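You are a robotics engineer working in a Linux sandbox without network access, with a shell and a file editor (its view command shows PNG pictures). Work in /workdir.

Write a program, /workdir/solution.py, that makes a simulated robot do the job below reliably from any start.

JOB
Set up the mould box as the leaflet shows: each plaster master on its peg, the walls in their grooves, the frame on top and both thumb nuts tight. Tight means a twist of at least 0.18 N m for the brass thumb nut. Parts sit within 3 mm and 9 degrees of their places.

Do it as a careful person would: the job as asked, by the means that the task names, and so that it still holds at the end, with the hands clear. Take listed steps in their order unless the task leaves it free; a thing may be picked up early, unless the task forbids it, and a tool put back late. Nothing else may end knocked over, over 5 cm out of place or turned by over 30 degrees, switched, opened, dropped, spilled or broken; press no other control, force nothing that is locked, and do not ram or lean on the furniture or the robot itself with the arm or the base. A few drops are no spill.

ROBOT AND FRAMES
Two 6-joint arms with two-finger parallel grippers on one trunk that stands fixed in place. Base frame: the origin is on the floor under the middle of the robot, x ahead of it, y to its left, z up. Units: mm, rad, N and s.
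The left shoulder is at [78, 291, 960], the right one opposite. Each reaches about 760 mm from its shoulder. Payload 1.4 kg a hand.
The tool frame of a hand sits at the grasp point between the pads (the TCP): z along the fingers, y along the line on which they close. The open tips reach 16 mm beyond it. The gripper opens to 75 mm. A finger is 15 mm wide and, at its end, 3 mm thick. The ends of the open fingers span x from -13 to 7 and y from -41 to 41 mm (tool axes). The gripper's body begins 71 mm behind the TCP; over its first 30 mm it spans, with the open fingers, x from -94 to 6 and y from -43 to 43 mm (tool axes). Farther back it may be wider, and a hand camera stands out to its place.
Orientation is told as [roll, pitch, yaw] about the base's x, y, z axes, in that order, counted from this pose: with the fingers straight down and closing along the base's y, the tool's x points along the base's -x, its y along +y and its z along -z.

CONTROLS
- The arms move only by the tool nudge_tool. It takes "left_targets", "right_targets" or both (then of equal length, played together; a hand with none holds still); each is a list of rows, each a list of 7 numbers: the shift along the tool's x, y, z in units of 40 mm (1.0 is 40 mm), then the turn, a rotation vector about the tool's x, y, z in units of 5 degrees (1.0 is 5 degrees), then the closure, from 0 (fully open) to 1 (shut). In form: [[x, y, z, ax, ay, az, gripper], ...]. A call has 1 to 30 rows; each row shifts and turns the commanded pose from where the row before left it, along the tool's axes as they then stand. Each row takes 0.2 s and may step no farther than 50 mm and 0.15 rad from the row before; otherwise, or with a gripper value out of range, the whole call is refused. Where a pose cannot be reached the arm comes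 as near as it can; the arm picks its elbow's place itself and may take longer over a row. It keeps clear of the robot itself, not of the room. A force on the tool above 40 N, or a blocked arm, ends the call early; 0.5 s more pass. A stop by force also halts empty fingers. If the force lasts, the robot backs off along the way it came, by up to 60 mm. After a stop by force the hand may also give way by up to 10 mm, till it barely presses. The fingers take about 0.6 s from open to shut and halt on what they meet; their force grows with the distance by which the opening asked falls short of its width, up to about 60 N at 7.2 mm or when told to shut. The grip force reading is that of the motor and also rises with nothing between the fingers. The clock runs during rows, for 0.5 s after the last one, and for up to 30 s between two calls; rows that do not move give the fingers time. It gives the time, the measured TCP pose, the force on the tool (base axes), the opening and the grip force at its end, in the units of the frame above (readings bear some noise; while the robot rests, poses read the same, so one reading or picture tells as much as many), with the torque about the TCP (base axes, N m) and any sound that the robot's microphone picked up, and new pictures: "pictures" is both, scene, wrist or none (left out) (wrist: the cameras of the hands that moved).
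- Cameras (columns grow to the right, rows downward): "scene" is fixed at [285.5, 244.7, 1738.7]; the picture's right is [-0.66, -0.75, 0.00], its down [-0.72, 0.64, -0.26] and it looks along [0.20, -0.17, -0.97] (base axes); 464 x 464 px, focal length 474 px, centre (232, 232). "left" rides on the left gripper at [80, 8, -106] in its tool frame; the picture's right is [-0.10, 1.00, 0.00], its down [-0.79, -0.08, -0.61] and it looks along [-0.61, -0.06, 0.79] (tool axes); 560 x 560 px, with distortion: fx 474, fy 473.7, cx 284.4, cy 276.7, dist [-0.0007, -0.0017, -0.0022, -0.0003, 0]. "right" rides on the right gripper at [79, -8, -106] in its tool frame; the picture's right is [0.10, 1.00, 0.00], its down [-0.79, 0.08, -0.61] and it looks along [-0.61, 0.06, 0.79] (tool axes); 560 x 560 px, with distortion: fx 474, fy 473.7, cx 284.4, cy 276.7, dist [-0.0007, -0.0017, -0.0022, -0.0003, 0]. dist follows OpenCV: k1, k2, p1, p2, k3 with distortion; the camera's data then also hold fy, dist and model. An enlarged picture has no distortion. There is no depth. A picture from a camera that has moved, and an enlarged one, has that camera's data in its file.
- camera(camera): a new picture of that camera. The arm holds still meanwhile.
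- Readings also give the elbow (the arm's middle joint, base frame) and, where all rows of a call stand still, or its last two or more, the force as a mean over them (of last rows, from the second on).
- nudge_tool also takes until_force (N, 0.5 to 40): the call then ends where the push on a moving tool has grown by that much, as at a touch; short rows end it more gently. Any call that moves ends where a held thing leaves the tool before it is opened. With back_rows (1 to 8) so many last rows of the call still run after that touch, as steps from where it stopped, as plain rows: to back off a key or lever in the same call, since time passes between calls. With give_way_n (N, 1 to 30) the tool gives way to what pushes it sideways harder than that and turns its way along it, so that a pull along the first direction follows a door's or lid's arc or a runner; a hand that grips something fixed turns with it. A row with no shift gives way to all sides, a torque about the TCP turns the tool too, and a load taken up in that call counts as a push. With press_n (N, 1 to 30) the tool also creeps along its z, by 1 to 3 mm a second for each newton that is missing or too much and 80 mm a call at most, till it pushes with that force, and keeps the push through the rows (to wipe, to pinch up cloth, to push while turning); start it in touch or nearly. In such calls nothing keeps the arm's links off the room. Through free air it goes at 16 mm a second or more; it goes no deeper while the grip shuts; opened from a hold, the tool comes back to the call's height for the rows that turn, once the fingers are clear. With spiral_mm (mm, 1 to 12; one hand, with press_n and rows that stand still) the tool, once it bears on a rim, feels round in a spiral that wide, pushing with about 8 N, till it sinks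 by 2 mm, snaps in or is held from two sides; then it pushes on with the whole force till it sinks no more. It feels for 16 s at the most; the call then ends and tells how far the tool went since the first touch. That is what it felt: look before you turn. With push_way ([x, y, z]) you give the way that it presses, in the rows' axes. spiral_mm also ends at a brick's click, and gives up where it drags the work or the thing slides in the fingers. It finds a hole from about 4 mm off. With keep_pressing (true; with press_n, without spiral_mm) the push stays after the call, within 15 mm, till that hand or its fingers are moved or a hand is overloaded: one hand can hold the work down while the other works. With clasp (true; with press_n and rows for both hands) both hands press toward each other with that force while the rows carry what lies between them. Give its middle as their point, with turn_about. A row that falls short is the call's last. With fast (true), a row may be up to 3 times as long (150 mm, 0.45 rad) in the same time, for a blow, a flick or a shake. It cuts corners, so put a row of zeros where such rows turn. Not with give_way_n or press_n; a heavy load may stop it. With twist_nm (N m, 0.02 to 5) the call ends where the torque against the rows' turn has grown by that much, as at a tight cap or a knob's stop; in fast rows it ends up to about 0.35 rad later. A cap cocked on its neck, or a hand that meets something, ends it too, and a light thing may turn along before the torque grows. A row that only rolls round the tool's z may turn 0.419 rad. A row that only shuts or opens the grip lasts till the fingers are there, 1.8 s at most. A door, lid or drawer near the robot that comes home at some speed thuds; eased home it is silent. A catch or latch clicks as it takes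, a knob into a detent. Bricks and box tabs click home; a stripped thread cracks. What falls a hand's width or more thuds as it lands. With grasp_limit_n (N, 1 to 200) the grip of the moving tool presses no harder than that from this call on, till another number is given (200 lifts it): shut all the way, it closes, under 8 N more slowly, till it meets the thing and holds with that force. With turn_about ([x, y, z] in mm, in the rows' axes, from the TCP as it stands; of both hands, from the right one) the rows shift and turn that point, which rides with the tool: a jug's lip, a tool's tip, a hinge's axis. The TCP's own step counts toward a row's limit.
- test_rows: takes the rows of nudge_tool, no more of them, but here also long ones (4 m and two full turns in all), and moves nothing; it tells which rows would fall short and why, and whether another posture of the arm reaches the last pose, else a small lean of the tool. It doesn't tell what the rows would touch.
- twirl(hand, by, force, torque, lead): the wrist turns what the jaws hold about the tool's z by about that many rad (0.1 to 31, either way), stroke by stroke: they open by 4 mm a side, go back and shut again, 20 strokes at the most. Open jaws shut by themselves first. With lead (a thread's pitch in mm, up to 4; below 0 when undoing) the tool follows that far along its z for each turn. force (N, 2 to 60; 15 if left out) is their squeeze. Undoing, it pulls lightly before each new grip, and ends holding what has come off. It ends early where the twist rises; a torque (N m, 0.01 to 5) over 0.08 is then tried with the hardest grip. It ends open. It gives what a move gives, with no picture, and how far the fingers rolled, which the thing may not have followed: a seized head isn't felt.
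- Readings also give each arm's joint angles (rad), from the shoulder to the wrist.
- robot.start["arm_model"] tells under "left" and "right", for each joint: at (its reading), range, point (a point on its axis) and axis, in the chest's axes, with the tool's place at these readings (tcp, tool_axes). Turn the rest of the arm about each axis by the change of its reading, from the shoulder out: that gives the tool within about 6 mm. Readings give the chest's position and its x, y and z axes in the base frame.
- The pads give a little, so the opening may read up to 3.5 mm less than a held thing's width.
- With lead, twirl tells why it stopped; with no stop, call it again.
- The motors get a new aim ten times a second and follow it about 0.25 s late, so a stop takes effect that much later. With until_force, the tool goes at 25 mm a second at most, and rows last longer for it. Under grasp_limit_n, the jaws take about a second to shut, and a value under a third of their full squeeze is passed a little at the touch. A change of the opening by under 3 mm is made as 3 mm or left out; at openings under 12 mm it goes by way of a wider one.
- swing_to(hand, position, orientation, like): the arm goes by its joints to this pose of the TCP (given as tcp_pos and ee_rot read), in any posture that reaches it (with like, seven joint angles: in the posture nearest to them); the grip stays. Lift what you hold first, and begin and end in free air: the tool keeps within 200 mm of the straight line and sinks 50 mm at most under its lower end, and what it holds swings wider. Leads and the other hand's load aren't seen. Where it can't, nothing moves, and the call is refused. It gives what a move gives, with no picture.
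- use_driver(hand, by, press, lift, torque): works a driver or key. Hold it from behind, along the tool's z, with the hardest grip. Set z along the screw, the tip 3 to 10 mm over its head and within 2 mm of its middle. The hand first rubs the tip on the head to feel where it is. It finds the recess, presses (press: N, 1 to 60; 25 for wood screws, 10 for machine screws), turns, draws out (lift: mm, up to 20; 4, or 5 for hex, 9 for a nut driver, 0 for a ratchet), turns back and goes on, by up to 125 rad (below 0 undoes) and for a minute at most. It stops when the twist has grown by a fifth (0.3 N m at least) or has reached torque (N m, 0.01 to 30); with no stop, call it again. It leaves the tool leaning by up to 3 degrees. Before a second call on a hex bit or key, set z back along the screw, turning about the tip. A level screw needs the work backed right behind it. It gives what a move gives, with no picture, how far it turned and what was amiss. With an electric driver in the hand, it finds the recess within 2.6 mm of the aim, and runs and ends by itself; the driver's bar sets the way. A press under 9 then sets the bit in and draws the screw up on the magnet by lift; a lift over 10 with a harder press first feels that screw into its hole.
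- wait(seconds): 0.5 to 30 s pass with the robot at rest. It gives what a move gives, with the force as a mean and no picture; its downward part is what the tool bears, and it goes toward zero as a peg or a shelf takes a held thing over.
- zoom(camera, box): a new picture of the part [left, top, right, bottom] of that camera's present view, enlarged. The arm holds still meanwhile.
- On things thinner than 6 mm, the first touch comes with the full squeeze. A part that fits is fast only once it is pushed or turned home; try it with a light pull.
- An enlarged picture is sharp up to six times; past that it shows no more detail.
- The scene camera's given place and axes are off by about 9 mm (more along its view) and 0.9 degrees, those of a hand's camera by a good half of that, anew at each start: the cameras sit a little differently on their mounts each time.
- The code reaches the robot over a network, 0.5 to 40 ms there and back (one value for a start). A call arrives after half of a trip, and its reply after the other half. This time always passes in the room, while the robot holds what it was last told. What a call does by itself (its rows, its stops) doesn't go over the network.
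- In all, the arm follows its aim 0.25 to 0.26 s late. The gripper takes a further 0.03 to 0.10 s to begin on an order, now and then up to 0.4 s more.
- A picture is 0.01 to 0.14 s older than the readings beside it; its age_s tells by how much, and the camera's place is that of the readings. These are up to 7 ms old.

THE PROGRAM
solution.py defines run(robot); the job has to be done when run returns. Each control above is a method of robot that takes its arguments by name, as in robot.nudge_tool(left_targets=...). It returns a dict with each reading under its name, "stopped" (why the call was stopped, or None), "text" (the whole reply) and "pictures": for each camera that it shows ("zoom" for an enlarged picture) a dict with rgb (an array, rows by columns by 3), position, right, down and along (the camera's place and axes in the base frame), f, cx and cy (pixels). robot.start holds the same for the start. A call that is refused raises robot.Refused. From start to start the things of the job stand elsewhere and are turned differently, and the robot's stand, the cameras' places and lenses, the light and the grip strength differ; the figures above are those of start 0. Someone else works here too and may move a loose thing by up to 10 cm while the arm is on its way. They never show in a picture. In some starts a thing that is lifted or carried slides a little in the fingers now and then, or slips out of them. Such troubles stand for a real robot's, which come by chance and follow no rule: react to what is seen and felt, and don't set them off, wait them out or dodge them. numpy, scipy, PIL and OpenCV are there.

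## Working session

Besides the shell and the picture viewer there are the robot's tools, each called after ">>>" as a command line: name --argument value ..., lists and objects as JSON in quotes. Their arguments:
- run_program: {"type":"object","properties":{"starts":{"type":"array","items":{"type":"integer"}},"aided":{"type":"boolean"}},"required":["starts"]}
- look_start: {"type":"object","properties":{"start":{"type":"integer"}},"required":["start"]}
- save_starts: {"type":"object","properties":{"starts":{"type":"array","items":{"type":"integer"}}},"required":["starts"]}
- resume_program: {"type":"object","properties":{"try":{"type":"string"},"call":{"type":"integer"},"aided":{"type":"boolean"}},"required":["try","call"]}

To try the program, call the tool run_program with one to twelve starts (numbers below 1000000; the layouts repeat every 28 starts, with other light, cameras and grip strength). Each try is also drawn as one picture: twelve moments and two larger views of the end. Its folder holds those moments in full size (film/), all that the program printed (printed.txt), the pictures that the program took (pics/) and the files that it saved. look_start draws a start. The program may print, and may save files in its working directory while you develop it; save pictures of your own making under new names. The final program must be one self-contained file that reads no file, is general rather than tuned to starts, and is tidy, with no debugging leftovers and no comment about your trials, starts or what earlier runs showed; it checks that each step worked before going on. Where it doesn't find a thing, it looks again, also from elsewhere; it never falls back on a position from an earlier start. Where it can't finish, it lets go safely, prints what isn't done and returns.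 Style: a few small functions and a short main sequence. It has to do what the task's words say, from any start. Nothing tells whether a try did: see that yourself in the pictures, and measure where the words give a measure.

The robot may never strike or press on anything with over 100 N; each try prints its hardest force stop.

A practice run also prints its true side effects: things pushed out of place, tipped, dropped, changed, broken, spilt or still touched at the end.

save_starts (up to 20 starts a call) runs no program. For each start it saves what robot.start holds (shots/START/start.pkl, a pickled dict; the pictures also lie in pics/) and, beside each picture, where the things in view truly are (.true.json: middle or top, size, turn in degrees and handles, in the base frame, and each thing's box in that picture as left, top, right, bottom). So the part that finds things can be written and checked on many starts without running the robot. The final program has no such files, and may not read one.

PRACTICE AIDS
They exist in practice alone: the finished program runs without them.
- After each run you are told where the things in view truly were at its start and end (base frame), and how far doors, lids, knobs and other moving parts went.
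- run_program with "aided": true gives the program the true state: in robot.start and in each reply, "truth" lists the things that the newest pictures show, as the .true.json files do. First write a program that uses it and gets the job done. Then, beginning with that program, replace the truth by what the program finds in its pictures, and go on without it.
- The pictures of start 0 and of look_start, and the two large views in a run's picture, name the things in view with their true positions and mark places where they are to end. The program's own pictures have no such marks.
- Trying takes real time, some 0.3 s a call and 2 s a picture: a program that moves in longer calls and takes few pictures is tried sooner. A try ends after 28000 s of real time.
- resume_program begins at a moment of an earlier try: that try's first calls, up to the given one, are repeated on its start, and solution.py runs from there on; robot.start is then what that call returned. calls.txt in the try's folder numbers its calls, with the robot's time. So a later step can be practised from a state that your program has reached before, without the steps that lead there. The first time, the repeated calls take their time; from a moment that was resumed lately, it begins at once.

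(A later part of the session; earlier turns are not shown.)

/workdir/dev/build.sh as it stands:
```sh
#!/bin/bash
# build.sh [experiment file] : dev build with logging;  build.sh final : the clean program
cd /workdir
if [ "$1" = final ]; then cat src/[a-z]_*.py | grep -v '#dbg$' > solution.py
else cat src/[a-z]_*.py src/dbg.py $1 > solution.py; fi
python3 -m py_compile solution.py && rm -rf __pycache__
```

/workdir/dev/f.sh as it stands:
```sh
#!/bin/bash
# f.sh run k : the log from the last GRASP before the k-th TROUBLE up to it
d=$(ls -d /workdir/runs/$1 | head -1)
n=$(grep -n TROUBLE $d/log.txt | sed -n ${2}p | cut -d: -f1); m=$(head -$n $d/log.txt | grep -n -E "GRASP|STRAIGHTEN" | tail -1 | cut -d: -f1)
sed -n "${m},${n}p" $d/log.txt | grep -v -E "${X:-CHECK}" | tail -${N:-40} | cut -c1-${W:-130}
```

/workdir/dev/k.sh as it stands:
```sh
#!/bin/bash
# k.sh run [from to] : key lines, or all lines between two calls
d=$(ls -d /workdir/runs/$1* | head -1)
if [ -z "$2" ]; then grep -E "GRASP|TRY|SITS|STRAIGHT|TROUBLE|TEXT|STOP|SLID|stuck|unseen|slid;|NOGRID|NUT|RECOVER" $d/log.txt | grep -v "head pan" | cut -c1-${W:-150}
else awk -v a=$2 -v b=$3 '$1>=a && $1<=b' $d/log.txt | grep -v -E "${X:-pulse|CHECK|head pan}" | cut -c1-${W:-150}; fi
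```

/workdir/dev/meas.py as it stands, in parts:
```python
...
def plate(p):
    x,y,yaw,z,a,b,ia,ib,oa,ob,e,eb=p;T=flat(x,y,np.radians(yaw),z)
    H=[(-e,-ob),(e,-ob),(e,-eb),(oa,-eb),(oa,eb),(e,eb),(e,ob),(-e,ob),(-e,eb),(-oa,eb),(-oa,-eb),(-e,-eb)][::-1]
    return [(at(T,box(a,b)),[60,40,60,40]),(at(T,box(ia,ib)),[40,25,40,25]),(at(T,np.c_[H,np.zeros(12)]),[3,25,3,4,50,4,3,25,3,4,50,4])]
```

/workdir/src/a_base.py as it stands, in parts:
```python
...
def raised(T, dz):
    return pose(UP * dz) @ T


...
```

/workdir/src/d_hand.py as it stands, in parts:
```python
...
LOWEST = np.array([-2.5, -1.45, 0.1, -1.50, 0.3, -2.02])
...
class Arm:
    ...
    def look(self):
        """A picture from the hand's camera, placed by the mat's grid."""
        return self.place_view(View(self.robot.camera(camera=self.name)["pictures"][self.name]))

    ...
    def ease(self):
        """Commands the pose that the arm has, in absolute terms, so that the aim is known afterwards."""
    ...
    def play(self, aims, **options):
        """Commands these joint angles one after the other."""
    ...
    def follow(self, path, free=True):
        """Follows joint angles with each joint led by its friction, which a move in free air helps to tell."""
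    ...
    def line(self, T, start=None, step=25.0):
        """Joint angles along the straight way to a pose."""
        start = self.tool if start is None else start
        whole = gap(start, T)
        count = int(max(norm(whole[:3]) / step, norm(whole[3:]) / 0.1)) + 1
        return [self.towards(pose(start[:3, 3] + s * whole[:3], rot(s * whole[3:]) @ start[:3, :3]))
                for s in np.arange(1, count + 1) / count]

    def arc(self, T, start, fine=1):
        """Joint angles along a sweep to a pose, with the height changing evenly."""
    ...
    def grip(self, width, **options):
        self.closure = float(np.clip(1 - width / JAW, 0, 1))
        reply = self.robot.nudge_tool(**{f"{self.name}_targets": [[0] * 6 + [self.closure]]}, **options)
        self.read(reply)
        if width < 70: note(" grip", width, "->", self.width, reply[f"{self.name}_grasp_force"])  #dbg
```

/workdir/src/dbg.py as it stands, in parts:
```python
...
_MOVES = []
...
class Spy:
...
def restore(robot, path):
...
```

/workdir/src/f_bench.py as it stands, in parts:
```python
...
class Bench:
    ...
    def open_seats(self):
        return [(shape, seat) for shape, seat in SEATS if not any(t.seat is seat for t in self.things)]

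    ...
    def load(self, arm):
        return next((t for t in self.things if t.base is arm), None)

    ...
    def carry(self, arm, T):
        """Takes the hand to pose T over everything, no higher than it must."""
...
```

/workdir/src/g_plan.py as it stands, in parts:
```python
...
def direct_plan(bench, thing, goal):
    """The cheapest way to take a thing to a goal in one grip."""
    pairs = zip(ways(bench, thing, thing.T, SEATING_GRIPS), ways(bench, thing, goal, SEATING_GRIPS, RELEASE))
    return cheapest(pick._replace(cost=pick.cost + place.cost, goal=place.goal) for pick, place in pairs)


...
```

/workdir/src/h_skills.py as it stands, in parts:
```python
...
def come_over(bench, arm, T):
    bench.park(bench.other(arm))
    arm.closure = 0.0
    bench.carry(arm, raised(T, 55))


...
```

```bash
cd /workdir && cat > /tmp/t1.py <<'EOF'
import pickle,glob,numpy as np
for R in sorted(glob.glob('runs/03[3457]_*')):
    M=pickle.load(open(R+'/moves.pkl','rb'))
    q=np.array([m[1] for m in M]);low=q[q[:,2]<0.62]
    V=[pickle.load(open(f,'rb'))['q'] for f in sorted(glob.glob(R+'/v*.pkl'))];V=[round(v[2],2) for v in V if v[2]<0.62]
    if len(low) or V: print(R[-11:],np.sort(low[:,2]).round(2)[:8],[float(v) for v in V])
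EOF
python3 /tmp/t1.py; grep -c "force on the tool passed" runs/0[23]*/log.txt | grep -v ':0'; tail -n +55 /tmp/mc1.txt
```

```text
033_start28 [0.57] [0.57]
033_start30 [0.51 0.51 0.52 0.52] [0.53, 0.52, 0.52]
033_start31 [0.42 0.58 0.58] [0.39, 0.59, 0.6]
033_start32 [0.39 0.44 0.44 0.57] [0.4, 0.56, 0.41, 0.46]
033_start35 [] [0.61]
033_start36 [0.39 0.5  0.52 0.59 0.6 ] [0.46, 0.51, 0.6]
033_start37 [0.38 0.4  0.41] [0.33, 0.39, 0.32]
033_start38 [0.38 0.53 0.53 0.56 0.59 0.6  0.6  0.61] [0.61, 0.54, 0.37, 0.53, 0.55, 0.55, 0.55]
034_start41 [0.45 0.48 0.5  0.51 0.56] [0.55, 0.49, 0.52, 0.45]
034_start42 [0.38 0.39 0.39] [0.34, 0.43, 0.38, 0.38]
034_start46 [0.39 0.48 0.48 0.53] [0.34, 0.38, 0.48]
034_start48 [0.61] [0.59]
034_start49 [0.52] [0.51]
034_start50 [0.43 0.57 0.58 0.59 0.62] [0.59, 0.39, 0.53, 0.6]
035_start52 [0.6  0.61 0.61] [0.62, 0.59, 0.6, 0.6]
035_start54 [0.39 0.41 0.5 ] [0.34, 0.34]
035_start55 [0.4  0.42 0.43] [0.38, 0.4, 0.4]
035_start56 [0.57] [0.58]
037_start53 [0.39] []
037_start55 [0.42 0.42 0.44] [0.4, 0.41, 0.44]
037_start58 [0.46 0.46 0.46 0.5 ] [0.54, 0.46, 0.47, 0.44]
037_start60 [0.53 0.61] [0.5, 0.59]
037_start61 [0.51 0.56 0.56 0.6 ] [0.52, 0.61, 0.59, 0.54]
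037_start62 [0.41 0.6  0.62] [0.58, 0.57]
037_start63 [0.62] [0.6]
037_start64 [0.55 0.6 ] [0.58, 0.53]
runs/037_start53/log.txt:3
54 ds(249,9,-157) 17s DRAG p l(360,120,154); N 4.1 4.2
```

```bash
cd /workdir && dev/k.sh 037_start55 | cut -c1-140 | head -70
```

```text
62 GRASP column right cost 1.11 at (338.9,56) lean 0.0 to (328,-44)
83 GRASP floor square left cost 2.28 at (414,5.8) lean 0.25 to (328,196)
108 GRASP thumb nut right cost 1.95 at (465.3,19.5) lean 0.0 to (344,-140)
132 GRASP wall block left cost 2.79 at (467.2,71.6) lean 0.25 to (376,388)
137 TROUBLE the wall block is not where it was
197 GRASP wall block left cost 2.14 at (387.5,71.6) lean 0.0 to (360,388)
219 GRASP plate left cost 18.51 at (585.5,69.4) lean 0.55 to (400,80)
232   slid; miss (2.2,-1.6,2.4) (-0.4,-0.2,-0.7) F (0.1,0.1,-1.7,0,-0.2,0.1)
237 GRASP wall block left cost 2.48 at (360.8,389) lean 0.0 to (375.5,60.9)
261  load SLID wall block (0.1,0.6,1) (3.9,-0.9,0) ncc 0.77 0.71 T[0.9,-0.9,1.1 y0 t0]
261   TRY 0 wall block (0.4,0.5,1.7) (0.1,-3.6,0.2) depth 3.15 F (1.8,-1,3.6)
262   stuck at 3.19 (-0.3,0,3)
264  load SLID wall block (0.1,0.6,1) (3.9,-0.9,0) ncc 0.77 0.71 T[0.6,-0.4,1.5 y0 t4]
272   stuck at 4.72 (-0.6,-0.9,4.6)
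274  load SLID wall block (0.1,0.6,1) (3.9,-0.9,0) ncc 0.78 0.73 T[0.7,-0.2,1.1 y0 t1]
280   stuck at 5.38 (-1.2,-1.3,5.2)
282  load SLID wall block (0.1,0.6,1) (3.9,-0.9,0) ncc 0.79 0.74 T[0.8,-0.4,1.3 y0 t1]
287   stuck at 6.76 (-0.3,-3.2,6.6)
289 TROUBLE the wall block would not go down
359 GRASP wall block left cost 3.29 at (359.8,386.7) lean 0.0 to (375,61.7)
387   TRY 0 wall block (-0.2,0.8,1.9) (0.2,0.2,0) depth 4.03 F (-0.1,0.6,-1.3)
392   SITS wall block True (-0.3,-0.2,-0.2) (-0.2,0,0.2) T[1.2,-1.2,0.3 y0 t0]
392 GRASP double step left cost 4.47 at (327,284) lean 0.0 to (328,372)
412 GRASP double step left cost 3.11 at (325,370.9) lean 0.0 to (389.1,113.6)
434   TRY 0 double step (0.4,0.6,0.5) (0.1,0.2,0.1) depth 5.43 F (-2.2,1.3,3.4)
439   SITS double step True (0.4,0,0) (0,0,0) T[1.5,-0.2,-0.0 y-0 t0]
439 GRASP column left cost 1.4 at (325.8,-45.8) lean 0.0 to (421.3,102.1)
454  load SLID column (0,0,-10) (0,0,0) ncc 0.26 0.03 T[1.0,-0.1,-9.9 y13 t0]
459   TRY 0 column (-0.7,0.1,0.9) (0,0,0.1) depth 5.12 F (-3.1,1.8,0.3)
464   SITS column True (0.1,0.3,-0.2) (0,0.1,0) T[0.2,-0.9,-0.2 y14 t0]
464 GRASP floor square left cost 3.44 at (324.5,196.2) lean 0.0 to (406.4,52.2)
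491   TRY 0 floor square (0.8,0.5,-0.6) (0.1,0.2,0.3) depth 6.57 F (-1,0.1,3.3)
496   SITS floor square True (-0.5,0.3,0) (-0.2,0,0.2) T[0.3,-0.4,-0.0 y-0 t0]
496 GRASP long wall left cost 1.1 at (485.4,284.7) lean 0.0 to (359.3,92.1)
519   TRY 0 long wall (0.2,-0.1,0) (0,-0.1,0) depth 5.91 F (0.2,0.4,1)
524   SITS long wall True (-0.1,0,0) (0.3,-0.2,0) T[0.7,-0.2,-0.0 y-0 t0]
524   SITS long wall True (-0.1,0,0) (0.3,-0.2,0) T[0.7,-0.2,-0.0 y-0 t0]
524 GRASP long wall left cost 0.92 at (525.5,297.2) lean 0.0 to (435.2,74.4)
547   TRY 0 long wall (-1.2,0,1.9) (0.2,0.5,-0.1) depth 3.43 F (-1.6,0.2,0.3)
552   SITS long wall True (0.1,0,-0.1) (-0.3,0.2,0.1) T[0.6,-0.1,-0.1 y-0 t0]
552   SITS long wall True (0.1,0,-0.1) (-0.3,0.2,0.1) T[0.6,-0.1,-0.1 y-0 t0]
552   SITS long wall True (-0.1,0,-0.1) (0.3,-0.2,0) T[0.6,-0.2,-0.1 y-0 t0]
552 GRASP short wall left cost 5.24 at (405.2,259.1) lean 0.0 to (383.7,25.9)
574   TRY 0 short wall (-5.3,0.3,35.1) (0,1.2,0.1) depth 8.08 F (-2.3,1.8,1)
579   stuck at 2.82 (2.5,-0.8,2.4)
585   stuck at 2.69 (2.5,-0.3,2.4)
591   SITS short wall True (-1.4,0,3.1) (-0.1,0.3,-0.1) T[1.2,-0.9,-0.9 y-0 t1]
591   SITS long wall True (0.2,0,0.1) (-12.3,0,0) T[0.9,-0.3,-0.4 y-0 t13]
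591 STRAIGHTEN long wall 0.19
605   SITS long wall False (0,0,0) (0,0,0) T[0.4,0.1,0.0 y-0 t1]
605 STRAIGHTEN long wall 0.19
617   SITS long wall True (0,-0.1,0) (-12.1,0.1,0.1) T[0.7,-0.0,-0.5 y-0 t13]
617 STRAIGHTEN long wall 0.19
629   SITS long wall True (0,-0.1,0.1) (-12.1,0.1,0.1) T[0.7,0.0,-0.4 y-0 t13]
629 TROUBLE a long wall will not stand upright
633 STRAIGHTEN long wall 0.76
644   SITS long wall True (0.4,0.1,0.6) (-11.7,-0.1,0) T[0.6,-0.3,0.1 y-0 t13]
644 STRAIGHTEN long wall 0.76
655   SITS long wall True (0.4,0.1,0.6) (-11.7,-0.1,-0.1) T[0.6,-0.3,0.1 y-0 t13]
655 STRAIGHTEN long wall 0.76
667   SITS long wall True (0.3,0.1,0.5) (-11.7,-0.1,-0.1) T[1.5,-0.2,0.1 y-0 t13]
667 TROUBLE a long wall will not stand upright
```

```bash
cd /workdir && cat > /tmp/t1.py <<'EOF'
import pickle,glob,numpy as np
np.set_printoptions(precision=3,suppress=True,linewidth=200)
M=pickle.load(open('runs/037_start53/moves.pkl','rb'))
for m in M[-3:]: print(*m)
print()
for R in sorted(glob.glob('runs/03[3457]_*')):
    for m in pickle.load(open(R+'/moves.pkl','rb')):
        if m[1][3]>1.3 or abs(m[3]).max()>0.045: print(R[-11:],m[0][0],m[1],(m[3]*1e3).astype(int))
EOF
python3 /tmp/t1.py | head -70
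```

```text
left [0.331 0.63  1.71  0.734 1.538 1.785] [ 0.001  0.028  0.03  -0.081 -0.01   0.016] [ 0.001  0.005  0.002  0.003  0.002 -0.001] [0.007 0.028 0.012 0.014 0.014 0.016]
left [0.334 0.581 1.674 0.815 1.542 1.785] [ 0.    -0.023 -0.021  0.044  0.     0.   ] [ 0.    -0.001  0.01  -0.003 -0.    -0.002] [0.007 0.028 0.015 0.015 0.014 0.016]
left [-0.276  1.254  0.387  1.43   1.55   0.878] [-0.014  0.011 -0.023  0.012  0.    -0.021] [-0.002  0.011 -0.007 -0.168  0.005  0.001] [0.007 0.025 0.013 0.028 0.014 0.016]

033_start28 l [ 0.866  0.205  1.552  1.373  1.574 -0.573] [ -2  -6  11   0 -10   0]
033_start28 l [ 0.33   0.113  1.521  1.364  1.393 -0.799] [ 2 -4 11  2  5  0]
033_start28 l [0.372 0.528 0.973 1.445 1.628 0.429] [-1  2 -3  5 -3 -2]
033_start28 l [-0.026 -0.213  1.976  1.366  1.564  1.536] [ -3 -16   1   1   2  -2]
033_start28 l [-0.317  0.048  1.734  1.356  1.56   0.145] [ 0 -3  8 -2  9  4]
033_start28 r [ 0.788  0.162  1.657  1.345  1.587 -0.694] [-2 -5 12 -3 -9  5]
033_start28 r [ 0.252  0.13   1.554  1.369  1.424 -0.923] [ 2  3  3 -3  2  0]
033_start28 r [-0.093  0.113  1.694  1.314  1.399 -1.272] [ 0 -1 -4  3  5  1]
033_start28 r [0.312 0.533 1.019 1.429 1.654 0.324] [ 0 -8  7 -2 -1 -2]
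033_start28 r [-0.144 -0.183  2.006  1.337  1.604  1.373] [  0 -10  -2   3   2  -1]
033_start28 r [-0.385  0.122  1.711  1.338  1.595  0.033] [ 0  0  3 -2  7  2]
033_start28 l [-0.159  1.167  0.574  1.388  1.548  1.737] [-1 -1 -2  7  8  0]
033_start28 l [ 0.857  0.206  1.56   1.364  1.555 -0.58 ] [ 0 -7 -2  3 -7 -3]
033_start28 l [ 0.327  0.115  1.532  1.346  1.394 -0.802] [  2 -15  14  -1   4  -1]
033_start28 l [0.369 0.532 0.976 1.436 1.63  0.425] [ 0  5  1  0  0 -5]
033_start28 l [-0.038 -0.223  1.984  1.369  1.563  1.524] [  1 -19   6   0  -1   0]
033_start28 l [-0.327  0.059  1.728  1.353  1.557  0.136] [ 0  6  0  0 10 -2]
033_start28 r [ 0.784  0.158  1.63   1.388  1.603 -0.701] [ 0  3 -4  3 -9 -2]
033_start28 r [ 0.251  0.133  1.514  1.408  1.427 -0.926] [ 1  4  1 -4  2 -1]
033_start28 r [-0.103  0.113  1.659  1.348  1.403 -1.282] [-1 -2  2  1  4  0]
033_start28 r [0.307 0.53  0.986 1.467 1.654 0.315] [-1 -8  9 -1 -1 -2]
033_start28 r [-0.259  0.461  1.207  1.323  1.701  0.545] [ 1  0 -1  8  1  0]
033_start28 r [-0.14  -0.187  1.974  1.377  1.602  1.374] [ 3 -9 -3  5  2  4]
033_start28 r [-0.383  0.124  1.665  1.387  1.6    0.029] [ 1 -1  5 -3  6  2]
033_start28 l [ 0.858  0.208  1.56   1.365  1.555 -0.581] [  0 -15   7   1  -3   0]
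033_start28 l [ 0.326  0.118  1.526  1.351  1.395 -0.803] [  1 -16  12  -3   4  -1]
033_start28 l [0.366 0.536 0.972 1.441 1.627 0.419] [1 0 8 2 2 0]
033_start28 l [-0.038 -0.225  1.987  1.368  1.562  1.522] [  0 -12  -4   7  -1  -4]
033_start28 l [-0.328  0.062  1.724  1.356  1.555  0.132] [ 0  0  8 -2  9 -2]
033_start28 r [ 0.787  0.159  1.625  1.39   1.605 -0.698] [-2  1  0  5 -8 -5]
033_start28 r [ 0.255  0.134  1.513  1.408  1.43  -0.923] [-3 -5 -1  0  0 -5]
033_start28 r [-0.1    0.11   1.662  1.346  1.404 -1.28 ] [ 4  1 -2 -2  4  2]
033_start28 r [0.311 0.53  0.985 1.469 1.658 0.318] [ 0 -9  4  2  0  0]
033_start28 r [-0.258  0.464  1.202  1.329  1.702  0.546] [ 2  2  0  6  0 -2]
033_start28 r [-0.137 -0.185  1.971  1.381  1.6    1.376] [ 1 -8  1  2  1 -1]
033_start28 r [-0.386  0.123  1.666  1.387  1.6    0.03 ] [ 3 -1  4 -1  6  4]
033_start29 l [ 0.86   0.205  1.549  1.369  1.543 -0.615] [-1 -2  5  0  1  3]
033_start29 l [ 0.329  0.118  1.506  1.367  1.373 -0.834] [ 3 -6 11  0  4  1]
033_start29 l [-0.035  0.064  1.687  1.309  1.347 -1.199] [ 1 -1 -4 -2  6  0]
033_start29 l [0.369 0.532 0.957 1.444 1.629 0.389] [ 0  1 -6  5  0 -6]
033_start29 l [-0.026 -0.217  1.969  1.364  1.562  1.501] [ 0 -6 -5  3  0 -3]
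033_start29 l [-0.317  0.044  1.728  1.347  1.547  0.11 ] [2 0 8 0 6 3]
033_start29 r [ 0.77   0.111  1.656  1.327  1.539 -0.685] [-1  2  4  1 -7  0]
033_start29 r [ 0.245  0.093  1.528  1.347  1.372 -0.905] [ 0 -2  7 -1  4  1]
033_start29 r [0.279 0.478 1.039 1.383 1.6   0.318] [-1 -3  0  3 -4 -7]
033_start29 r [-0.222 -0.243  1.998  1.336  1.556  1.321] [-2 -7 -3  0  2 -2]
033_start29 r [-0.447  0.101  1.676  1.324  1.552 -0.004] [ 0  6 -2  1  7  1]
033_start29 l [ 0.856  0.21   1.559  1.347  1.545 -0.617] [ -1  -5   4   3 -10   0]
033_start29 l [ 0.327  0.119  1.516  1.352  1.379 -0.838] [2 0 0 0 2 0]
033_start29 l [0.365 0.532 0.974 1.438 1.631 0.385] [  0 -11   5   2   0  -4]
033_start29 l [-0.033 -0.226  1.984  1.366  1.556  1.492] [-4 -7  0  4 -2 -7]
033_start29 l [-0.328  0.053  1.735  1.329  1.552  0.1  ] [ 2  1  0  0  8 -2]
033_start29 r [ 0.801  0.097  1.681  1.319  1.534 -0.653] [ 0  0  0  7 -8  0]
033_start29 r [ 0.232  0.065  1.572  1.337  1.371 -0.915] [ 1 -5  6 -5  3 -2]
033_start29 r [0.293 0.45  1.093 1.364 1.602 0.333] [-1 -5  5  3  0 -3]
033_start29 r [-0.189 -0.24   1.998  1.332  1.551  1.357] [  2 -11   2   3   0   2]
033_start29 r [-0.441  0.073  1.712  1.318  1.55   0.005] [-1  0  2 -3  6  0]
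033_start29 l [ 0.857  0.207  1.562  1.347  1.548 -0.616] [  0  -4   0   6 -10  -1]
033_start29 l [ 0.325  0.119  1.518  1.351  1.381 -0.836] [-1 -1  4  1  0 -5]
033_start29 l [0.366 0.533 0.97  1.441 1.631 0.386] [ 2 -9  1  1  0  0]
033_start29 l [-0.035 -0.224  1.985  1.364  1.555  1.492] [ 0 -6 -3  2 -1  0]
033_start29 l [-0.325  0.055  1.732  1.333  1.552  0.101] [0 4 1 0 6 1]
033_start29 r [ 0.795  0.099  1.682  1.317  1.554 -0.658] [ -3   0   0   8 -10  -3]
033_start29 r [ 0.233  0.066  1.569  1.34   1.372 -0.915] [ 1 -6  7 -5  1 -2]
033_start29 r [0.293 0.449 1.091 1.368 1.602 0.332] [  0 -12  12   0   0  -2]
033_start29 r [-0.189 -0.24   1.998  1.333  1.55   1.357] [  0 -10   2   0  -2  -4]Traceback (most recent call last):
  File "/tmp/t1.py", line 8, in <module>
    if m[1][3]>1.3 or abs(m[3]).max()>0.045: print(R[-11:],m[0][0],m[1],(m[3]*1e3).astype(int))
                                             ~~~~~^^^^^^^^^^^^^^^^^^^^^^^^^^^^^^^^^^^^^^^^^^^^^
BrokenPipeError: [Errno 32] Broken pipe
```

```bash
cd /workdir && cat > /tmp/t1.py <<'EOF'
import pickle,glob,numpy as np
np.set_printoptions(precision=3,suppress=True,linewidth=200)
for R in sorted(glob.glob('runs/03[3457]_*')):
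    for m in pickle.load(open(R+'/moves.pkl','rb')):
        if (m[1][2]<0.6 and m[1][3]>1.1) or abs(m[3]).max()>0.05: print(R[-11:],m[0][0],m[1],(m[3]*1e3).astype(int))
EOF
python3 /tmp/t1.py | head -40; ls runs/037_start53/film | tail -3
```

```text
033_start28 l [-0.159  1.167  0.574  1.388  1.548  1.737] [-1 -1 -2  7  8  0]
033_start31 l [0.323 0.943 0.416 1.423 1.681 0.286] [  1   9 -32  21   0   1]
033_start31 l [0.316 0.851 0.585 1.349 1.68  0.278] [  1 -13   7  -4  -2  -1]
033_start31 l [0.316 0.848 0.585 1.352 1.681 0.278] [ 0 -8 13 -5  0 -3]
033_start32 l [0.32  0.953 0.391 1.472 1.734 0.314] [ 0  9 -8 -1 -4  0]
033_start32 l [-0.157  1.172  0.575  1.451  1.601  1.31 ] [  0 -17   1  -3   6   1]
033_start32 l [0.325 0.927 0.438 1.451 1.728 0.324] [  1  29 -38  13  -2   0]
033_start32 l [0.324 0.927 0.44  1.453 1.726 0.325] [  0  -2  11 -12  -3  -5]
033_start36 l [0.311 1.248 0.504 1.425 1.568 1.795] [ -5   1 -21  15   4   2]
033_start36 l [0.316 1.211 0.386 1.5   1.562 1.799] [-1  1 24 -8  0 -1]
033_start36 l [0.322 0.845 0.591 1.351 1.697 0.26 ] [ 0 -1 17 -4 -1 -5]
033_start36 l [0.315 1.243 0.516 1.417 1.579 1.799] [ 1  0  0 10 -6  2]
033_start36 l [0.321 0.841 0.599 1.346 1.697 0.259] [ 2 -6  4 -2  5  0]
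033_start37 l [0.32  0.95  0.378 1.5   1.716 0.309] [  1  22 -19  32  -2   0]
033_start37 l [0.319 0.953 0.396 1.489 1.716 0.31 ] [  0  71 -66  54  -2  -2]
033_start37 l [0.319 0.945 0.405 1.49  1.715 0.308] [  0  61 -37  39   1  -2]
033_start38 r [0.246 0.851 0.557 1.398 1.662 0.212] [  0 -10  -2  -7  -1  -2]
033_start38 l [0.286 1.312 0.385 1.435 1.56  1.835] [ 0 -3  0 -1 -3  0]
033_start38 l [0.282 1.307 0.527 1.302 1.565 1.822] [  2  -7  31 -13  -1  -3]
033_start38 l [0.282 1.298 0.529 1.299 1.563 1.813] [ 0  7 20 -9  0  0]
033_start38 r [0.248 0.842 0.597 1.367 1.658 0.213] [  0  -1 -30  11  -1  -5]
033_start38 r [0.248 0.844 0.593 1.369 1.656 0.213] [  0   2 -33  11  -2  -5]
034_start41 l [0.311 0.851 0.556 1.335 1.678 0.294] [-2 -2 -4  4 -1 -3]
034_start42 r [ 0.879  1.243  0.386  1.5    1.57  -0.317] [  2  -8  -8   1 -12   1]
034_start42 r [ 0.877  1.282  0.392  1.468  1.561 -0.318] [  2  -2  36 -17  -1   1]
034_start42 r [ 0.88   1.266  0.378  1.5    1.557 -0.319] [  0 -13   0   5  -1   0]
034_start46 r [ 0.118  1.313  0.385  1.471  1.579 -1.475] [  3  32 -32  22   2   0]
034_start46 r [ 0.117  1.321  0.483  1.346  1.597 -1.475] [  3  -1 -16  12  -1   0]
034_start46 r [ 0.119  1.35   0.531  1.291  1.598 -1.475] [  0 -21  12  -4   2   0]
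034_start46 r [ 0.119  1.333  0.476  1.366  1.597 -1.475] [ 0 27  7  0  0  0]
034_start49 l [0.333 0.873 0.516 1.355 1.689 0.285] [ 0  6 -7  1  0  0]
034_start50 l [-0.177  1.162  0.573  1.369  1.569 -1.788] [ -1 -10  13   0   5  -1]
035_start54 l [0.319 0.941 0.392 1.488 1.687 0.232] [  0  36 -17  14   2   1]
035_start54 l [0.877 1.145 0.502 1.5   1.551 1.49 ] [  0   9  39 -14  -2   0]
035_start54 l [0.313 0.943 0.409 1.472 1.681 0.23 ] [ -2  65 -62  56  -2  -6]
035_start55 l [0.293 0.932 0.4   1.498 1.644 0.255] [ 1 24 -9 17 -1 -2]
035_start55 l [0.298 0.936 0.423 1.476 1.647 0.255] [ 0 16 -1  2 -2 -6]
035_start55 l [0.298 0.935 0.425 1.476 1.648 0.253] [ 0 10 -7  0 -1 -4]
035_start56 l [-0.157  1.167  0.573  1.393  1.555  1.739] [ -1 -18   8  -3   2  -2]
037_start53 l [-0.276  1.254  0.387  1.43   1.55   0.878] [  -1   11   -6 -167    4    1]
09_413s.png
10_514s.png
11_611s.png
```

```bash
cd /workdir && cat > dev/e19.py <<'EOF'
def run(robot):
    robot = Spy(robot); b = restore(robot, "/workdir/runs/037_start53/ck_362.pkl"); a = b.left
    w = b.things[4]; p = direct_plan(b, w, b.plate.T @ b.open_seats()[0][1]); T = p.start @ p.grip.T
    real = robot.robot.nudge_tool
    def nudge(**k):
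        print(robot.robot.test_rows(left_targets=k["left_targets"])["text"]); r = real(**k); print(r["text"]); return r
    robot.robot.nudge_tool = nudge
    try: come_over(b, a, T)
    except Trouble as e: print(e)
    print(robot.robot.wait(seconds=2)["text"])
    a.look(); cv2.imwrite("scene.png", robot.robot.camera(camera="scene")["pictures"]["scene"]["rgb"][:, :, ::-1])
EOF
dev/build.sh dev/e19.py; X=CHECK N=60 W=170 dev/f.sh 037_start55 2
```

```text
256  pulse (1.2,-0.4,3.1) (-2,-6,0,0,-4,-4) (1,-4,0,0,3,0)
257  pulse (-0.8,0.6,-1.6) (0,0,6,-5,0,2) (0,0,6,-5,0,1)
258  pulse (1,-0.1,0.9) (-2,0,0,-3,-4,-3) (0,0,0,0,-1,2)
258   before (0,-0.4,8.6) (-0.4,0.3,0.3)
259  go (-0.7,0.9,-4.3) (0,-12,4,0,-2,2)
259   landed (-0.8,-1,4.8) (-0.5,0.3,0.1) 1.05
261  VIEW 72  (0.4,0.1,0.6)
261  load SLID wall block (0.1,0.6,1) (3.9,-0.9,0) ncc 0.77 0.71 T[0.9,-0.9,1.1 y0 t0]
261  sight plate (-0.1,0,0) (0,0,0) s 0.91 T[0.9,-0.3,0.0 y-0 t0]
261   TRY 0 wall block (0.4,0.5,1.7) (0.1,-3.6,0.2) depth 3.15 F (1.8,-1,3.6)
262  go (-0.1,0.2,-7) (-4,-9,-12,27,-11,-3)
262   stuck at 3.19 (-0.3,0,3)
264  VIEW 73  (0.3,0.6,0.2)
264  load SLID wall block (0.1,0.6,1) (3.9,-0.9,0) ncc 0.77 0.71 T[0.6,-0.4,1.5 y0 t4]
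264  sight plate (0.1,0,0) (0,0,0) s 0.93 T[1.0,-0.3,0.0 y-0 t0]
264   down (0.3,0.1,3) (0.4,0.6,0.2) F (0.4,2.4,7.7)
265  go (0.1,-0.4,0.1) (0,0,-1,2,3,0)
266  VIEW 74  (-0.7,-0.1,-0.8)
266  load wall block (0,0,0) (0,0,0) ncc 0.72 0.72 T[0.7,-0.4,0.7 y-0 t3]
266  sight plate (-0.1,0,0) (0,0,0) s 0.93 T[0.8,-0.3,0.0 y-0 t0]
267  pulse (0.8,0.3,-2.1) (21,7,-17,18,53,22) (0,4,4,0,-1,-2)
268  pulse (2.6,-0.7,2.7) (0,0,-12,9,3,4) (-1,0,3,2,2,0)
269  pulse (1.3,-2.3,1.4) (3,0,-6,0,1,0) (-1,0,5,0,4,-1)
270  pulse (1.2,-2.5,1.6) (2,0,-5,0,-3,3) (-1,0,4,-1,1,1)
271  pulse (0.3,-1.6,0.8) (0,0,0,-4,-6,0) (1,0,0,1,1,0)
271   before (0,0.2,8.7) (-0.1,0.2,0.1)
272  go (-0.7,0.6,-8.6) (0,-19,-2,15,-2,2)
272   stuck at 4.72 (-0.6,-0.9,4.6)
274  VIEW 75  (0.8,-0.1,0.7)
274  load SLID wall block (0.1,0.6,1) (3.9,-0.9,0) ncc 0.78 0.73 T[0.7,-0.2,1.1 y0 t1]
274  sight plate (0,0,0) (0,0,0) s 0.92 T[0.8,-0.3,0.0 y-0 t0]
274   down (0.1,-0.4,5.7) (0,-3.1,0.2) F (0.5,0.7,7.1)
275  go (-1.1,-0.2,-0.4) (1,-1,0,-2,7,1)
276  VIEW 76  (-0.8,-0.3,-0.6)
276  load wall block (0,0,0) (0,0,0) ncc 0.73 0.73 T[0.8,-0.8,0.4 y-0 t3]
276  sight plate (-0.1,0.1,0) (0,0,0) s 0.93 T[0.7,-0.3,0.0 y-0 t0]
277  pulse (-0.4,0.7,-2.8) (20,10,-17,21,48,19) (1,0,5,-1,-1,-2)
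278  pulse (2.2,-0.2,1.2) (0,0,-7,4,4,5) (0,0,-2,3,3,1)
279  pulse (-0.5,-0.5,-0.5) (0,0,0,0,-3,0) (0,0,1,-1,0,0)
279   before (-0.2,0.2,9.6) (-0.3,0.3,0)
280  go (-0.9,1.3,-9.2) (0,-20,-3,14,-3,0)
280   stuck at 5.38 (-1.2,-1.3,5.2)
282  VIEW 77  (0.6,0.3,0.8)
282  load SLID wall block (0.1,0.6,1) (3.9,-0.9,0) ncc 0.79 0.74 T[0.8,-0.4,1.3 y0 t1]
282  sight plate (0,0,0) (0,0,0) s 0.91 T[0.8,-0.3,0.0 y-0 t0]
282   down (0,-0.6,5.9) (-0.1,-3.2,0.2) F (-3.5,2.6,8.4)
283  go (-1,-0.3,-0.5) (0,-2,0,-2,5,0)
284  VIEW 78  (-0.2,0.2,-0.6)
284  load wall block (0,0,0) (0,0,0) ncc 0.72 0.72 T[0.2,-0.1,0.5 y-0 t3]
284  sight plate (-0.1,0,0) (0,0,0) s 0.94 T[0.7,-0.2,0.0 y-0 t0]
285  pulse (-1,0,-2.9) (23,9,-17,20,51,20) (0,0,6,-5,-3,0)
286  pulse (1.5,0.2,1.4) (2,0,-8,9,9,5) (0,0,0,-2,1,1)
286   before (0.1,-0.5,9.4) (-0.5,0.1,0.1)
287  go (-2.8,0.8,-10.6) (-2,-25,-1,10,-1,1)
287   stuck at 6.76 (-0.3,-3.2,6.6)
289  VIEW 79  (0.4,-0.3,0.5)
289  load wall block (0,0,0) (0,0,0) ncc 0.75 0.75 T[0.6,-0.7,0.1 y0 t1]
289  sight plate (0,0,0) (0,0,0) s 0.92 T[0.6,-0.3,0.0 y-0 t0]
289   down (-1.6,-2.9,6.6) (-0.6,1.3,0.4) F (0.6,1.4,8.3)
289 TROUBLE the wall block would not go down
```

>>> resume_program --try "037_start53" --call 362 --aided true

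```text
start 53: the program ran to its end; ended at 605 s after 6 calls; force stops 0; side effects: none; picture: runs/038_start53/film.png
truly, at the start (base frame, mm): grooved mould plate middle [514.0, 173.0, 776.0], turned -77.0 degrees; wall block master middle [462.0, 309.0, 749.0], turned -14.0 degrees; double step master middle [381.0, 190.0, 751.0], turned -134.0 degrees; fluted column master middle [648.0, 125.0, 752.0], turned 38.0 degrees; floor square master middle [696.0, 169.0, 746.0], turned 135.0 degrees; long mould wall middle [562.0, 407.0, 767.0], turned -116.0 degrees; short mould wall middle [486.0, 443.0, 767.0], turned -116.0 degrees; long mould wall middle [524.0, 425.0, 767.0], turned -116.0 degrees; short mould wall middle [448.0, 461.0, 767.0], turned -116.0 degrees; clamping frame middle [559.0, -109.0, 757.0], turned -93.0 degrees; brass thumb nut middle [454.0, -87.0, 747.0], turned 32.0 degrees; brass thumb nut middle [449.0, -164.0, 747.0], turned 113.0 degrees; slotted parts holder middle [505.0, 434.0, 749.0], turned -116.0 degrees; ribbed parts rest middle [559.0, -109.0, 747.0], turned -93.0 degrees
truly, at the end (base frame, mm): grooved mould plate middle [402.0, 136.0, 776.0], turned -98.0 degrees; wall block master middle [422.0, 159.0, 763.0], turned -99.0 degrees; double step master middle [412.0, 106.0, 765.0], turned -99.0 degrees; fluted column master middle [379.0, 115.0, 766.0], turned -62.0 degrees; floor square master middle [390.0, 166.0, 760.0], turned 172.0 degrees; long mould wall middle [562.0, 407.0, 767.0], turned -116.0 degrees; short mould wall middle [486.0, 443.0, 767.0], turned -116.0 degrees; long mould wall middle [440.0, 131.0, 770.0], turned -98.0 degrees; short mould wall middle [448.0,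 461.0, 767.0], turned -116.0 degrees; clamping frame middle [559.0, -109.0, 757.0], turned -93.0 degrees; brass thumb nut middle [454.0, -87.0, 747.0], turned 32.0 degrees; brass thumb nut middle [449.0, -164.0, 747.0], turned 113.0 degrees; slotted parts holder middle [505.0, 434.0, 749.0], turned -116.0 degrees; leaflet middle [846.0, 81.0, 873.0], turned -87.0 degrees
every row is in reach
t: 601.2
left_tcp_pos: [584.6, 412.4, 835.7]
left_ee_rot: [-0.149, -0.101, 1.166]
left_force: [0.8, 0.1, -3.4]
left_torque: [0.27, -0.77, 0.01]
left_width: 75.0
left_grasp_force: 0.2
left_joint angles: [-0.279, 1.251, 0.0, 0.426, 1.286, 1.555, 0.88]
left_elbow: [319.9, 374.9, 1043.1]
right_tcp_pos: [283.4, -399.8, 959.9]
right_ee_rot: [-0.012, -0.025, 0.056]
right_force: [-0.2, -0.1, 0.3]
right_torque: [-0.03, 0.0, -0.02]
right_width: 75.0
right_grasp_force: 0.1
right_joint angles: [-0.347, 0.026, 0.0, 1.876, 1.213, 1.573, -0.403]
right_elbow: [85.0, -309.0, 1224.2]
left joints allow a turn about the tool's z of: [0.0, -1.047]
chest position: [-0.1, 0.1, 959.9]
chest axes: [[1.0, 0.0, 0.0], [0.0, 1.0, 0.0], [0.0, 0.0, 1.0]]
t: 604.5
left_tcp_pos: [580.9, 411.2, 823.3]
left_ee_rot: [-0.128, -0.085, 1.164]
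left_force: [10.8, 2.8, -0.6]
left_mean force: [10.91, 3.24, -1.29]
left_torque: [0.0, 0.04, 0.02]
left_width: 75.0
left_grasp_force: 0.2
left_joint angles: [-0.279, 1.265, 0.0, 0.445, 1.278, 1.555, 0.88]
left_elbow: [321.1, 374.9, 1038.9]
right_tcp_pos: [283.4, -399.8, 959.9]
right_ee_rot: [-0.012, -0.025, 0.056]
right_force: [0.7, 0.4, 0.0]
right_mean force: [0.04, 0.06, -0.04]
right_torque: [0.01, -0.01, 0.0]
right_width: 75.0
right_grasp_force: 0.0
right_joint angles: [-0.347, 0.026, 0.0, 1.876, 1.213, 1.573, -0.403]
right_elbow: [85.0, -309.0, 1224.2]
chest position: [-0.1, 0.1, 959.9]
chest axes: [[1.0, 0.0, 0.0], [0.0, 1.0, 0.0], [0.0, 0.0, 1.0]]
```

```bash
cd /workdir && cat > /tmp/t1.py <<'EOF'
import pickle,glob,numpy as np
np.set_printoptions(precision=3,suppress=True,linewidth=200)
for R in sorted(glob.glob('runs/03[3457]_*')):
    for m in pickle.load(open(R+'/moves.pkl','rb')):
        if (m[1][3]>1.25 and 0.65<m[1][5]<1.2): print(R[-11:],m[0][0],m[1],(m[3]*1e3).astype(int))
EOF
python3 /tmp/t1.py | head -20; ls runs/038_start53 runs/038_start53/film
```

```text
033_start36 l [-0.15   1.045  0.816  1.311  1.583  0.976] [  1 -10  10  -3  -5   5]
035_start47 l [0.314 0.961 0.846 1.263 1.551 0.923] [  0 -14   7  -4   0   0]
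037_start53 l [-0.276  1.254  0.387  1.43   1.55   0.878] [  -1   11   -6 -167    4    1]
037_start55 l [-0.207  0.487  1.174  1.409  1.669  0.732] [-1 -4  2  6  0 -3]
037_start55 r [-0.157 -0.198  1.966  1.34   1.538  1.068] [-1 -5 -3  1  2 -4]
037_start57 l [-0.215  0.411  1.271  1.299  1.691  0.774] [ 0  1 -6  4  0 -2]
037_start57 r [-0.3    0.405  1.275  1.255  1.672  0.703] [ 1  3 -4  7 -1  2]
037_start57 r [-0.169 -0.2    1.969  1.325  1.55   1.124] [-6 -5 -5  4  1 -7]
037_start57 l [-0.215  0.408  1.275  1.298  1.697  0.802] [ 0 -5  5  1  1 -4]
037_start57 r [-0.301  0.403  1.278  1.257  1.676  0.729] [-1  4 -5  1  0 -1]
037_start59 l [-0.228  0.24   1.509  1.276  1.705  0.719] [ 0 -5  1  8 -5 -4]
037_start62 l [-0.202  0.414  1.271  1.312  1.711  0.71 ] [ 0 -5  3  0 -3 -3]
037_start62 r [-0.266  0.468  1.195  1.351  1.712  0.704] [ 0  0  7  1 -1 -1]
037_start63 l [-0.213  0.409  1.279  1.31   1.669  0.7  ] [ 0  1 -4  0 -2 -1]
037_start63 l [-0.02  -0.169  1.951  1.366  1.534  1.186] [ -1 -10  -4   8  -1  -3]
037_start63 r [-0.182 -0.211  1.974  1.325  1.535  1.128] [ 1 -7 -7  3  3  2]
037_start64 l [-0.148  1.021  0.861  1.28   1.581  0.958] [-1  0 -3  8 -5  3]
runs/038_start53:
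calls.txt
film
film.png
log.txt
pics
printed.txt
scene.png
solution.py
v000.pkl
v000.png

runs/038_start53/film:
00_0s.png
01_23s.png
02_48s.png
03_71s.png
04_123s.png
05_169s.png
06_206s.png
07_262s.png
08_352s.png
09_435s.png
10_542s.png
11_605s.png
```

View /workdir/runs/038_start53/scene.png

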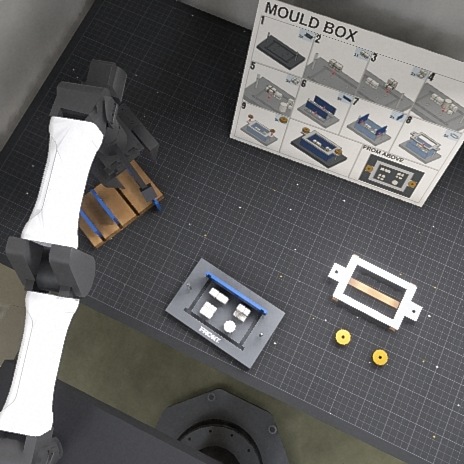

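```bash
cd /workdir && cat > dev/e19.py <<'EOF'
def run(robot):
    robot = Spy(robot); b = restore(robot, "/workdir/runs/037_start53/ck_362.pkl"); a = b.left
    w = b.things[4]; p = direct_plan(b, w, b.plate.T @ b.open_seats()[0][1]); T = p.start @ p.grip.T
    start = a.tool; np.set_printoptions(precision=3)
    for low in (0.55, 0.5, 0.46, 0.42, 0.38):
        LOWEST[2] = low
        try: come_over(b, a, T)
        except Trouble as e: print(e)
        m = _MOVES[-1]; print(low, m[1], (m[3] * 1e3).astype(int), a.q, a.push)
        a.follow([a.q + [0, -0.1, 0.2, -0.1, 0, 0] * np.array(k) for k in (1, 2)]); a.ease()
        b.carry(a, start)
EOF
dev/build.sh dev/e19.py
```

```text
(no output)
```

>>> resume_program --try "037_start53" --call 362

```text
start 53: the program ran to its end; ended at 654 s after 30 calls; force stops 0; side effects: none; picture: runs/039_start53/film.png
truly, at the start (base frame, mm): grooved mould plate middle [514.0, 173.0, 776.0], turned -77.0 degrees; wall block master middle [462.0, 309.0, 749.0], turned -14.0 degrees; double step master middle [381.0, 190.0, 751.0], turned -134.0 degrees; fluted column master middle [648.0, 125.0, 752.0], turned 38.0 degrees; floor square master middle [696.0, 169.0, 746.0], turned 135.0 degrees; long mould wall middle [562.0, 407.0, 767.0], turned -116.0 degrees; short mould wall middle [486.0, 443.0, 767.0], turned -116.0 degrees; long mould wall middle [524.0, 425.0, 767.0], turned -116.0 degrees; short mould wall middle [448.0, 461.0, 767.0], turned -116.0 degrees; clamping frame middle [559.0, -109.0, 757.0], turned -93.0 degrees; brass thumb nut middle [454.0, -87.0, 747.0], turned 32.0 degrees; brass thumb nut middle [449.0, -164.0, 747.0], turned 113.0 degrees; slotted parts holder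 middle [505.0, 434.0, 749.0], turned -116.0 degrees; ribbed parts rest middle [559.0, -109.0, 747.0], turned -93.0 degrees
truly, at the end (base frame, mm): grooved mould plate middle [402.0, 136.0, 776.0], turned -98.0 degrees; wall block master middle [422.0, 159.0, 763.0], turned -99.0 degrees; double step master middle [412.0, 106.0, 765.0], turned -99.0 degrees; fluted column master middle [379.0, 115.0, 766.0], turned -62.0 degrees; floor square master middle [390.0, 166.0, 760.0], turned 172.0 degrees; long mould wall middle [562.0, 407.0, 767.0], turned -116.0 degrees; short mould wall middle [486.0, 443.0, 767.0], turned -116.0 degrees; long mould wall middle [440.0, 131.0, 770.0], turned -98.0 degrees; short mould wall middle [448.0, 461.0, 767.0], turned -116.0 degrees; clamping frame middle [559.0, -109.0, 757.0], turned -93.0 degrees; brass thumb nut middle [454.0, -87.0, 747.0], turned 32.0 degrees; brass thumb nut middle [449.0, -164.0, 747.0], turned 113.0 degrees; ribbed parts rest middle [559.0, -109.0, 747.0], turned -93.0 degrees; slotted parts holder middle [505.0, 434.0, 749.0], turned -116.0 degrees; leaflet middle [846.0, 81.0, 873.0], turned -87.0 degrees
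the left hand fell short
0.55 [-0.276  1.27   0.55   1.5    1.55   0.878] [  -1   -3   22 -141    2    0] [-0.278  1.275  0.559  1.361  1.552  0.878] [ 3.    1.7   0.5   0.02 -0.02 -0.02]
the left hand fell short
0.5 [-0.276  1.256  0.5    1.428  1.55   0.878] [ -1  26   5 -98   1   9] [-0.279  1.278  0.506  1.318  1.552  0.889] [-8.4  -2.4   0.    0.03 -0.13  0.01]
0.46 [-0.276  1.26   0.46   1.497  1.55   0.878] [  -1    3    9 -186    2    0] [-0.279  1.255  0.457  1.299  1.551  0.878] [-10.6   -2.5    0.3    0.09  -0.2   -0.01]
0.42 [-0.276  1.256  0.42   1.461  1.55   0.878] [  -2   -8   39 -152    1    1] [-0.279  1.235  0.446  1.288  1.552  0.88 ] [-12.6   -3.4   -0.9    0.07  -0.28  -0.02]
0.38 [-0.276  1.254  0.387  1.43   1.55   0.878] [   0    0   40 -149    0    0] [-0.277  1.246  0.447  1.271  1.551  0.876] [-21.4   -6.1   -3.2    0.03  -0.18   0.  ]
```

```bash
cd /workdir && cat > dev/e19.py <<'EOF'
def run(robot):
    robot = Spy(robot); b = restore(robot, "/workdir/runs/037_start53/ck_362.pkl"); a = b.left
    w = b.things[4]; p = direct_plan(b, w, b.plate.T @ b.open_seats()[0][1]); T = raised(p.start @ p.grip.T, 55)
    start = a.tool; np.set_printoptions(precision=3)
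    path = a.line(raised(start, 15)) + a.arc(T, raised(start, 15))
    for q in path:
        a.play([q]); print(q, ((a.q - q) * 1e3).astype(int), a.push)
    for dq in ([0,0,0,.05,0,0],[0,0,0,.05,0,0],[0,0,0,0,0,-.3],[0,0,0,0,0,-.3],[0,0,0,-.1,0,0]):
        q = q + dq; a.play([q]); print(q, ((a.q - q) * 1e3).astype(int), a.push)
EOF
dev/build.sh dev/e19.py
```

```text
(no output)
```

>>> resume_program --try "037_start53" --call 362

```text
start 53: the program crashed; ended at 609 s after 15 calls; force stops 1, the hardest at 40 N; side effects: none; picture: runs/040_start53/film.png
truly, at the start (base frame, mm): grooved mould plate middle [514.0, 173.0, 776.0], turned -77.0 degrees; wall block master middle [462.0, 309.0, 749.0], turned -14.0 degrees; double step master middle [381.0, 190.0, 751.0], turned -134.0 degrees; fluted column master middle [648.0, 125.0, 752.0], turned 38.0 degrees; floor square master middle [696.0, 169.0, 746.0], turned 135.0 degrees; long mould wall middle [562.0, 407.0, 767.0], turned -116.0 degrees; short mould wall middle [486.0, 443.0, 767.0], turned -116.0 degrees; long mould wall middle [524.0, 425.0, 767.0], turned -116.0 degrees; short mould wall middle [448.0, 461.0, 767.0], turned -116.0 degrees; clamping frame middle [559.0, -109.0, 757.0], turned -93.0 degrees; brass thumb nut middle [454.0, -87.0, 747.0], turned 32.0 degrees; brass thumb nut middle [449.0, -164.0, 747.0], turned 113.0 degrees; slotted parts holder middle [505.0, 434.0, 749.0], turned -116.0 degrees; ribbed parts rest middle [559.0, -109.0, 747.0], turned -93.0 degrees
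truly, at the end (base frame, mm): grooved mould plate middle [402.0, 136.0, 776.0], turned -98.0 degrees; wall block master middle [422.0, 159.0, 763.0], turned -99.0 degrees; double step master middle [412.0, 106.0, 765.0], turned -99.0 degrees; fluted column master middle [379.0, 115.0, 766.0], turned -62.0 degrees; floor square master middle [390.0, 166.0, 760.0], turned 172.0 degrees; long mould wall middle [562.0, 407.0, 767.0], turned -116.0 degrees; short mould wall middle [486.0, 443.0, 767.0], turned -116.0 degrees; long mould wall middle [440.0, 131.0, 770.0], turned -98.0 degrees; short mould wall middle [448.0, 461.0, 767.0], turned -116.0 degrees; clamping frame middle [559.0, -109.0, 757.0], turned -93.0 degrees; brass thumb nut middle [454.0, -87.0, 747.0], turned 32.0 degrees; brass thumb nut middle [449.0, -164.0, 747.0], turned 113.0 degrees; slotted parts holder middle [505.0, 434.0, 749.0], turned -116.0 degrees; leaflet middle [846.0, 81.0, 873.0], turned -87.0 degrees
[0.334 0.557 1.657 0.862 1.541 1.783] [  0  21  14 -10   0   0] [-1.3   0.6  -3.2  -0.05 -0.02  0.01]
[0.278 0.624 1.548 0.904 1.542 1.701] [  1 -38  16 -23   0  22] [-8.6   2.8   1.8  -0.04 -0.02  0.03]
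[0.223 0.69  1.437 0.948 1.543 1.619] [  4 -28  18 -18   1  27] [-9.2   1.6  -0.3  -0.1  -0.02  0.06]
[0.167 0.755 1.326 0.995 1.544 1.537] [  3 -32  27 -27   1  28] [-9.1   2.3  -0.2  -0.11 -0.02  0.05]
[0.112 0.818 1.214 1.043 1.545 1.454] [  1 -31  23 -23   0  23] [-9.9   2.    0.   -0.05 -0.03  0.04]
[0.056 0.881 1.101 1.092 1.546 1.372] [  0 -36  33 -29   0  25] [-10.6    0.4   -0.7   -0.05  -0.03   0.09]
[0.001 0.943 0.987 1.143 1.546 1.29 ] [  0 -36  33 -32   1  22] [-11.8    0.2   -1.1   -0.04  -0.06   0.07]
[-0.054  1.004  0.873  1.196  1.547  1.207] [ -1 -26  15 -21   2  22] [-12.6   -1.4   -0.4   -0.07  -0.01   0.07]
[-0.11   1.065  0.757  1.251  1.548  1.125] [  2 -29  17 -21   3  23] [-12.2   -0.7   -0.9   -0.06  -0.05   0.08]
[-0.165  1.127  0.638  1.307  1.549  1.043] [  2 -28  30 -21   4  25] [-13.8   -2.4   -1.7   -0.06  -0.1    0.12]
[-0.221  1.19   0.514  1.368  1.55   0.961] [ -1 -32  39 -25   3  14] [-13.9   -4.4   -2.     0.04  -0.14   0.1 ]
[-0.263  1.242  0.41   1.419  1.55   0.899] [   4  -44   43 -124    4   24] [-13.5   -4.1   -1.     0.11  -0.67   0.05]
[-0.276  1.254  0.387  1.43   1.55   0.878] [   7  -45   81 -154    4   18] [-32.4   -9.1   -7.4    0.27  -0.92   0.1 ]
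Traceback (most recent call last):
  File "solution.py", line 2009, in run
    q = q + dq; a.play([q]); print(q, ((a.q - q) * 1e3).astype(int), a.push)
                ~~~~~~^^^^^
  File "solution.py", line 722, in play
    expect(not reply["stopped"], f"the {self.name} hand lost its load or met something", Lost)
    ~~~~~~^^^^^^^^^^^^^^^^^^^^^^^^^^^^^^^^^^^^^^^^^^^^^^^^^^^^^^^^^^^^^^^^^^^^^^^^^^^^^^^^^^^^
  File "solution.py", line 36, in expect
    raise kind(otherwise)
<run_path>.Lost: the left hand lost its load or met something
```

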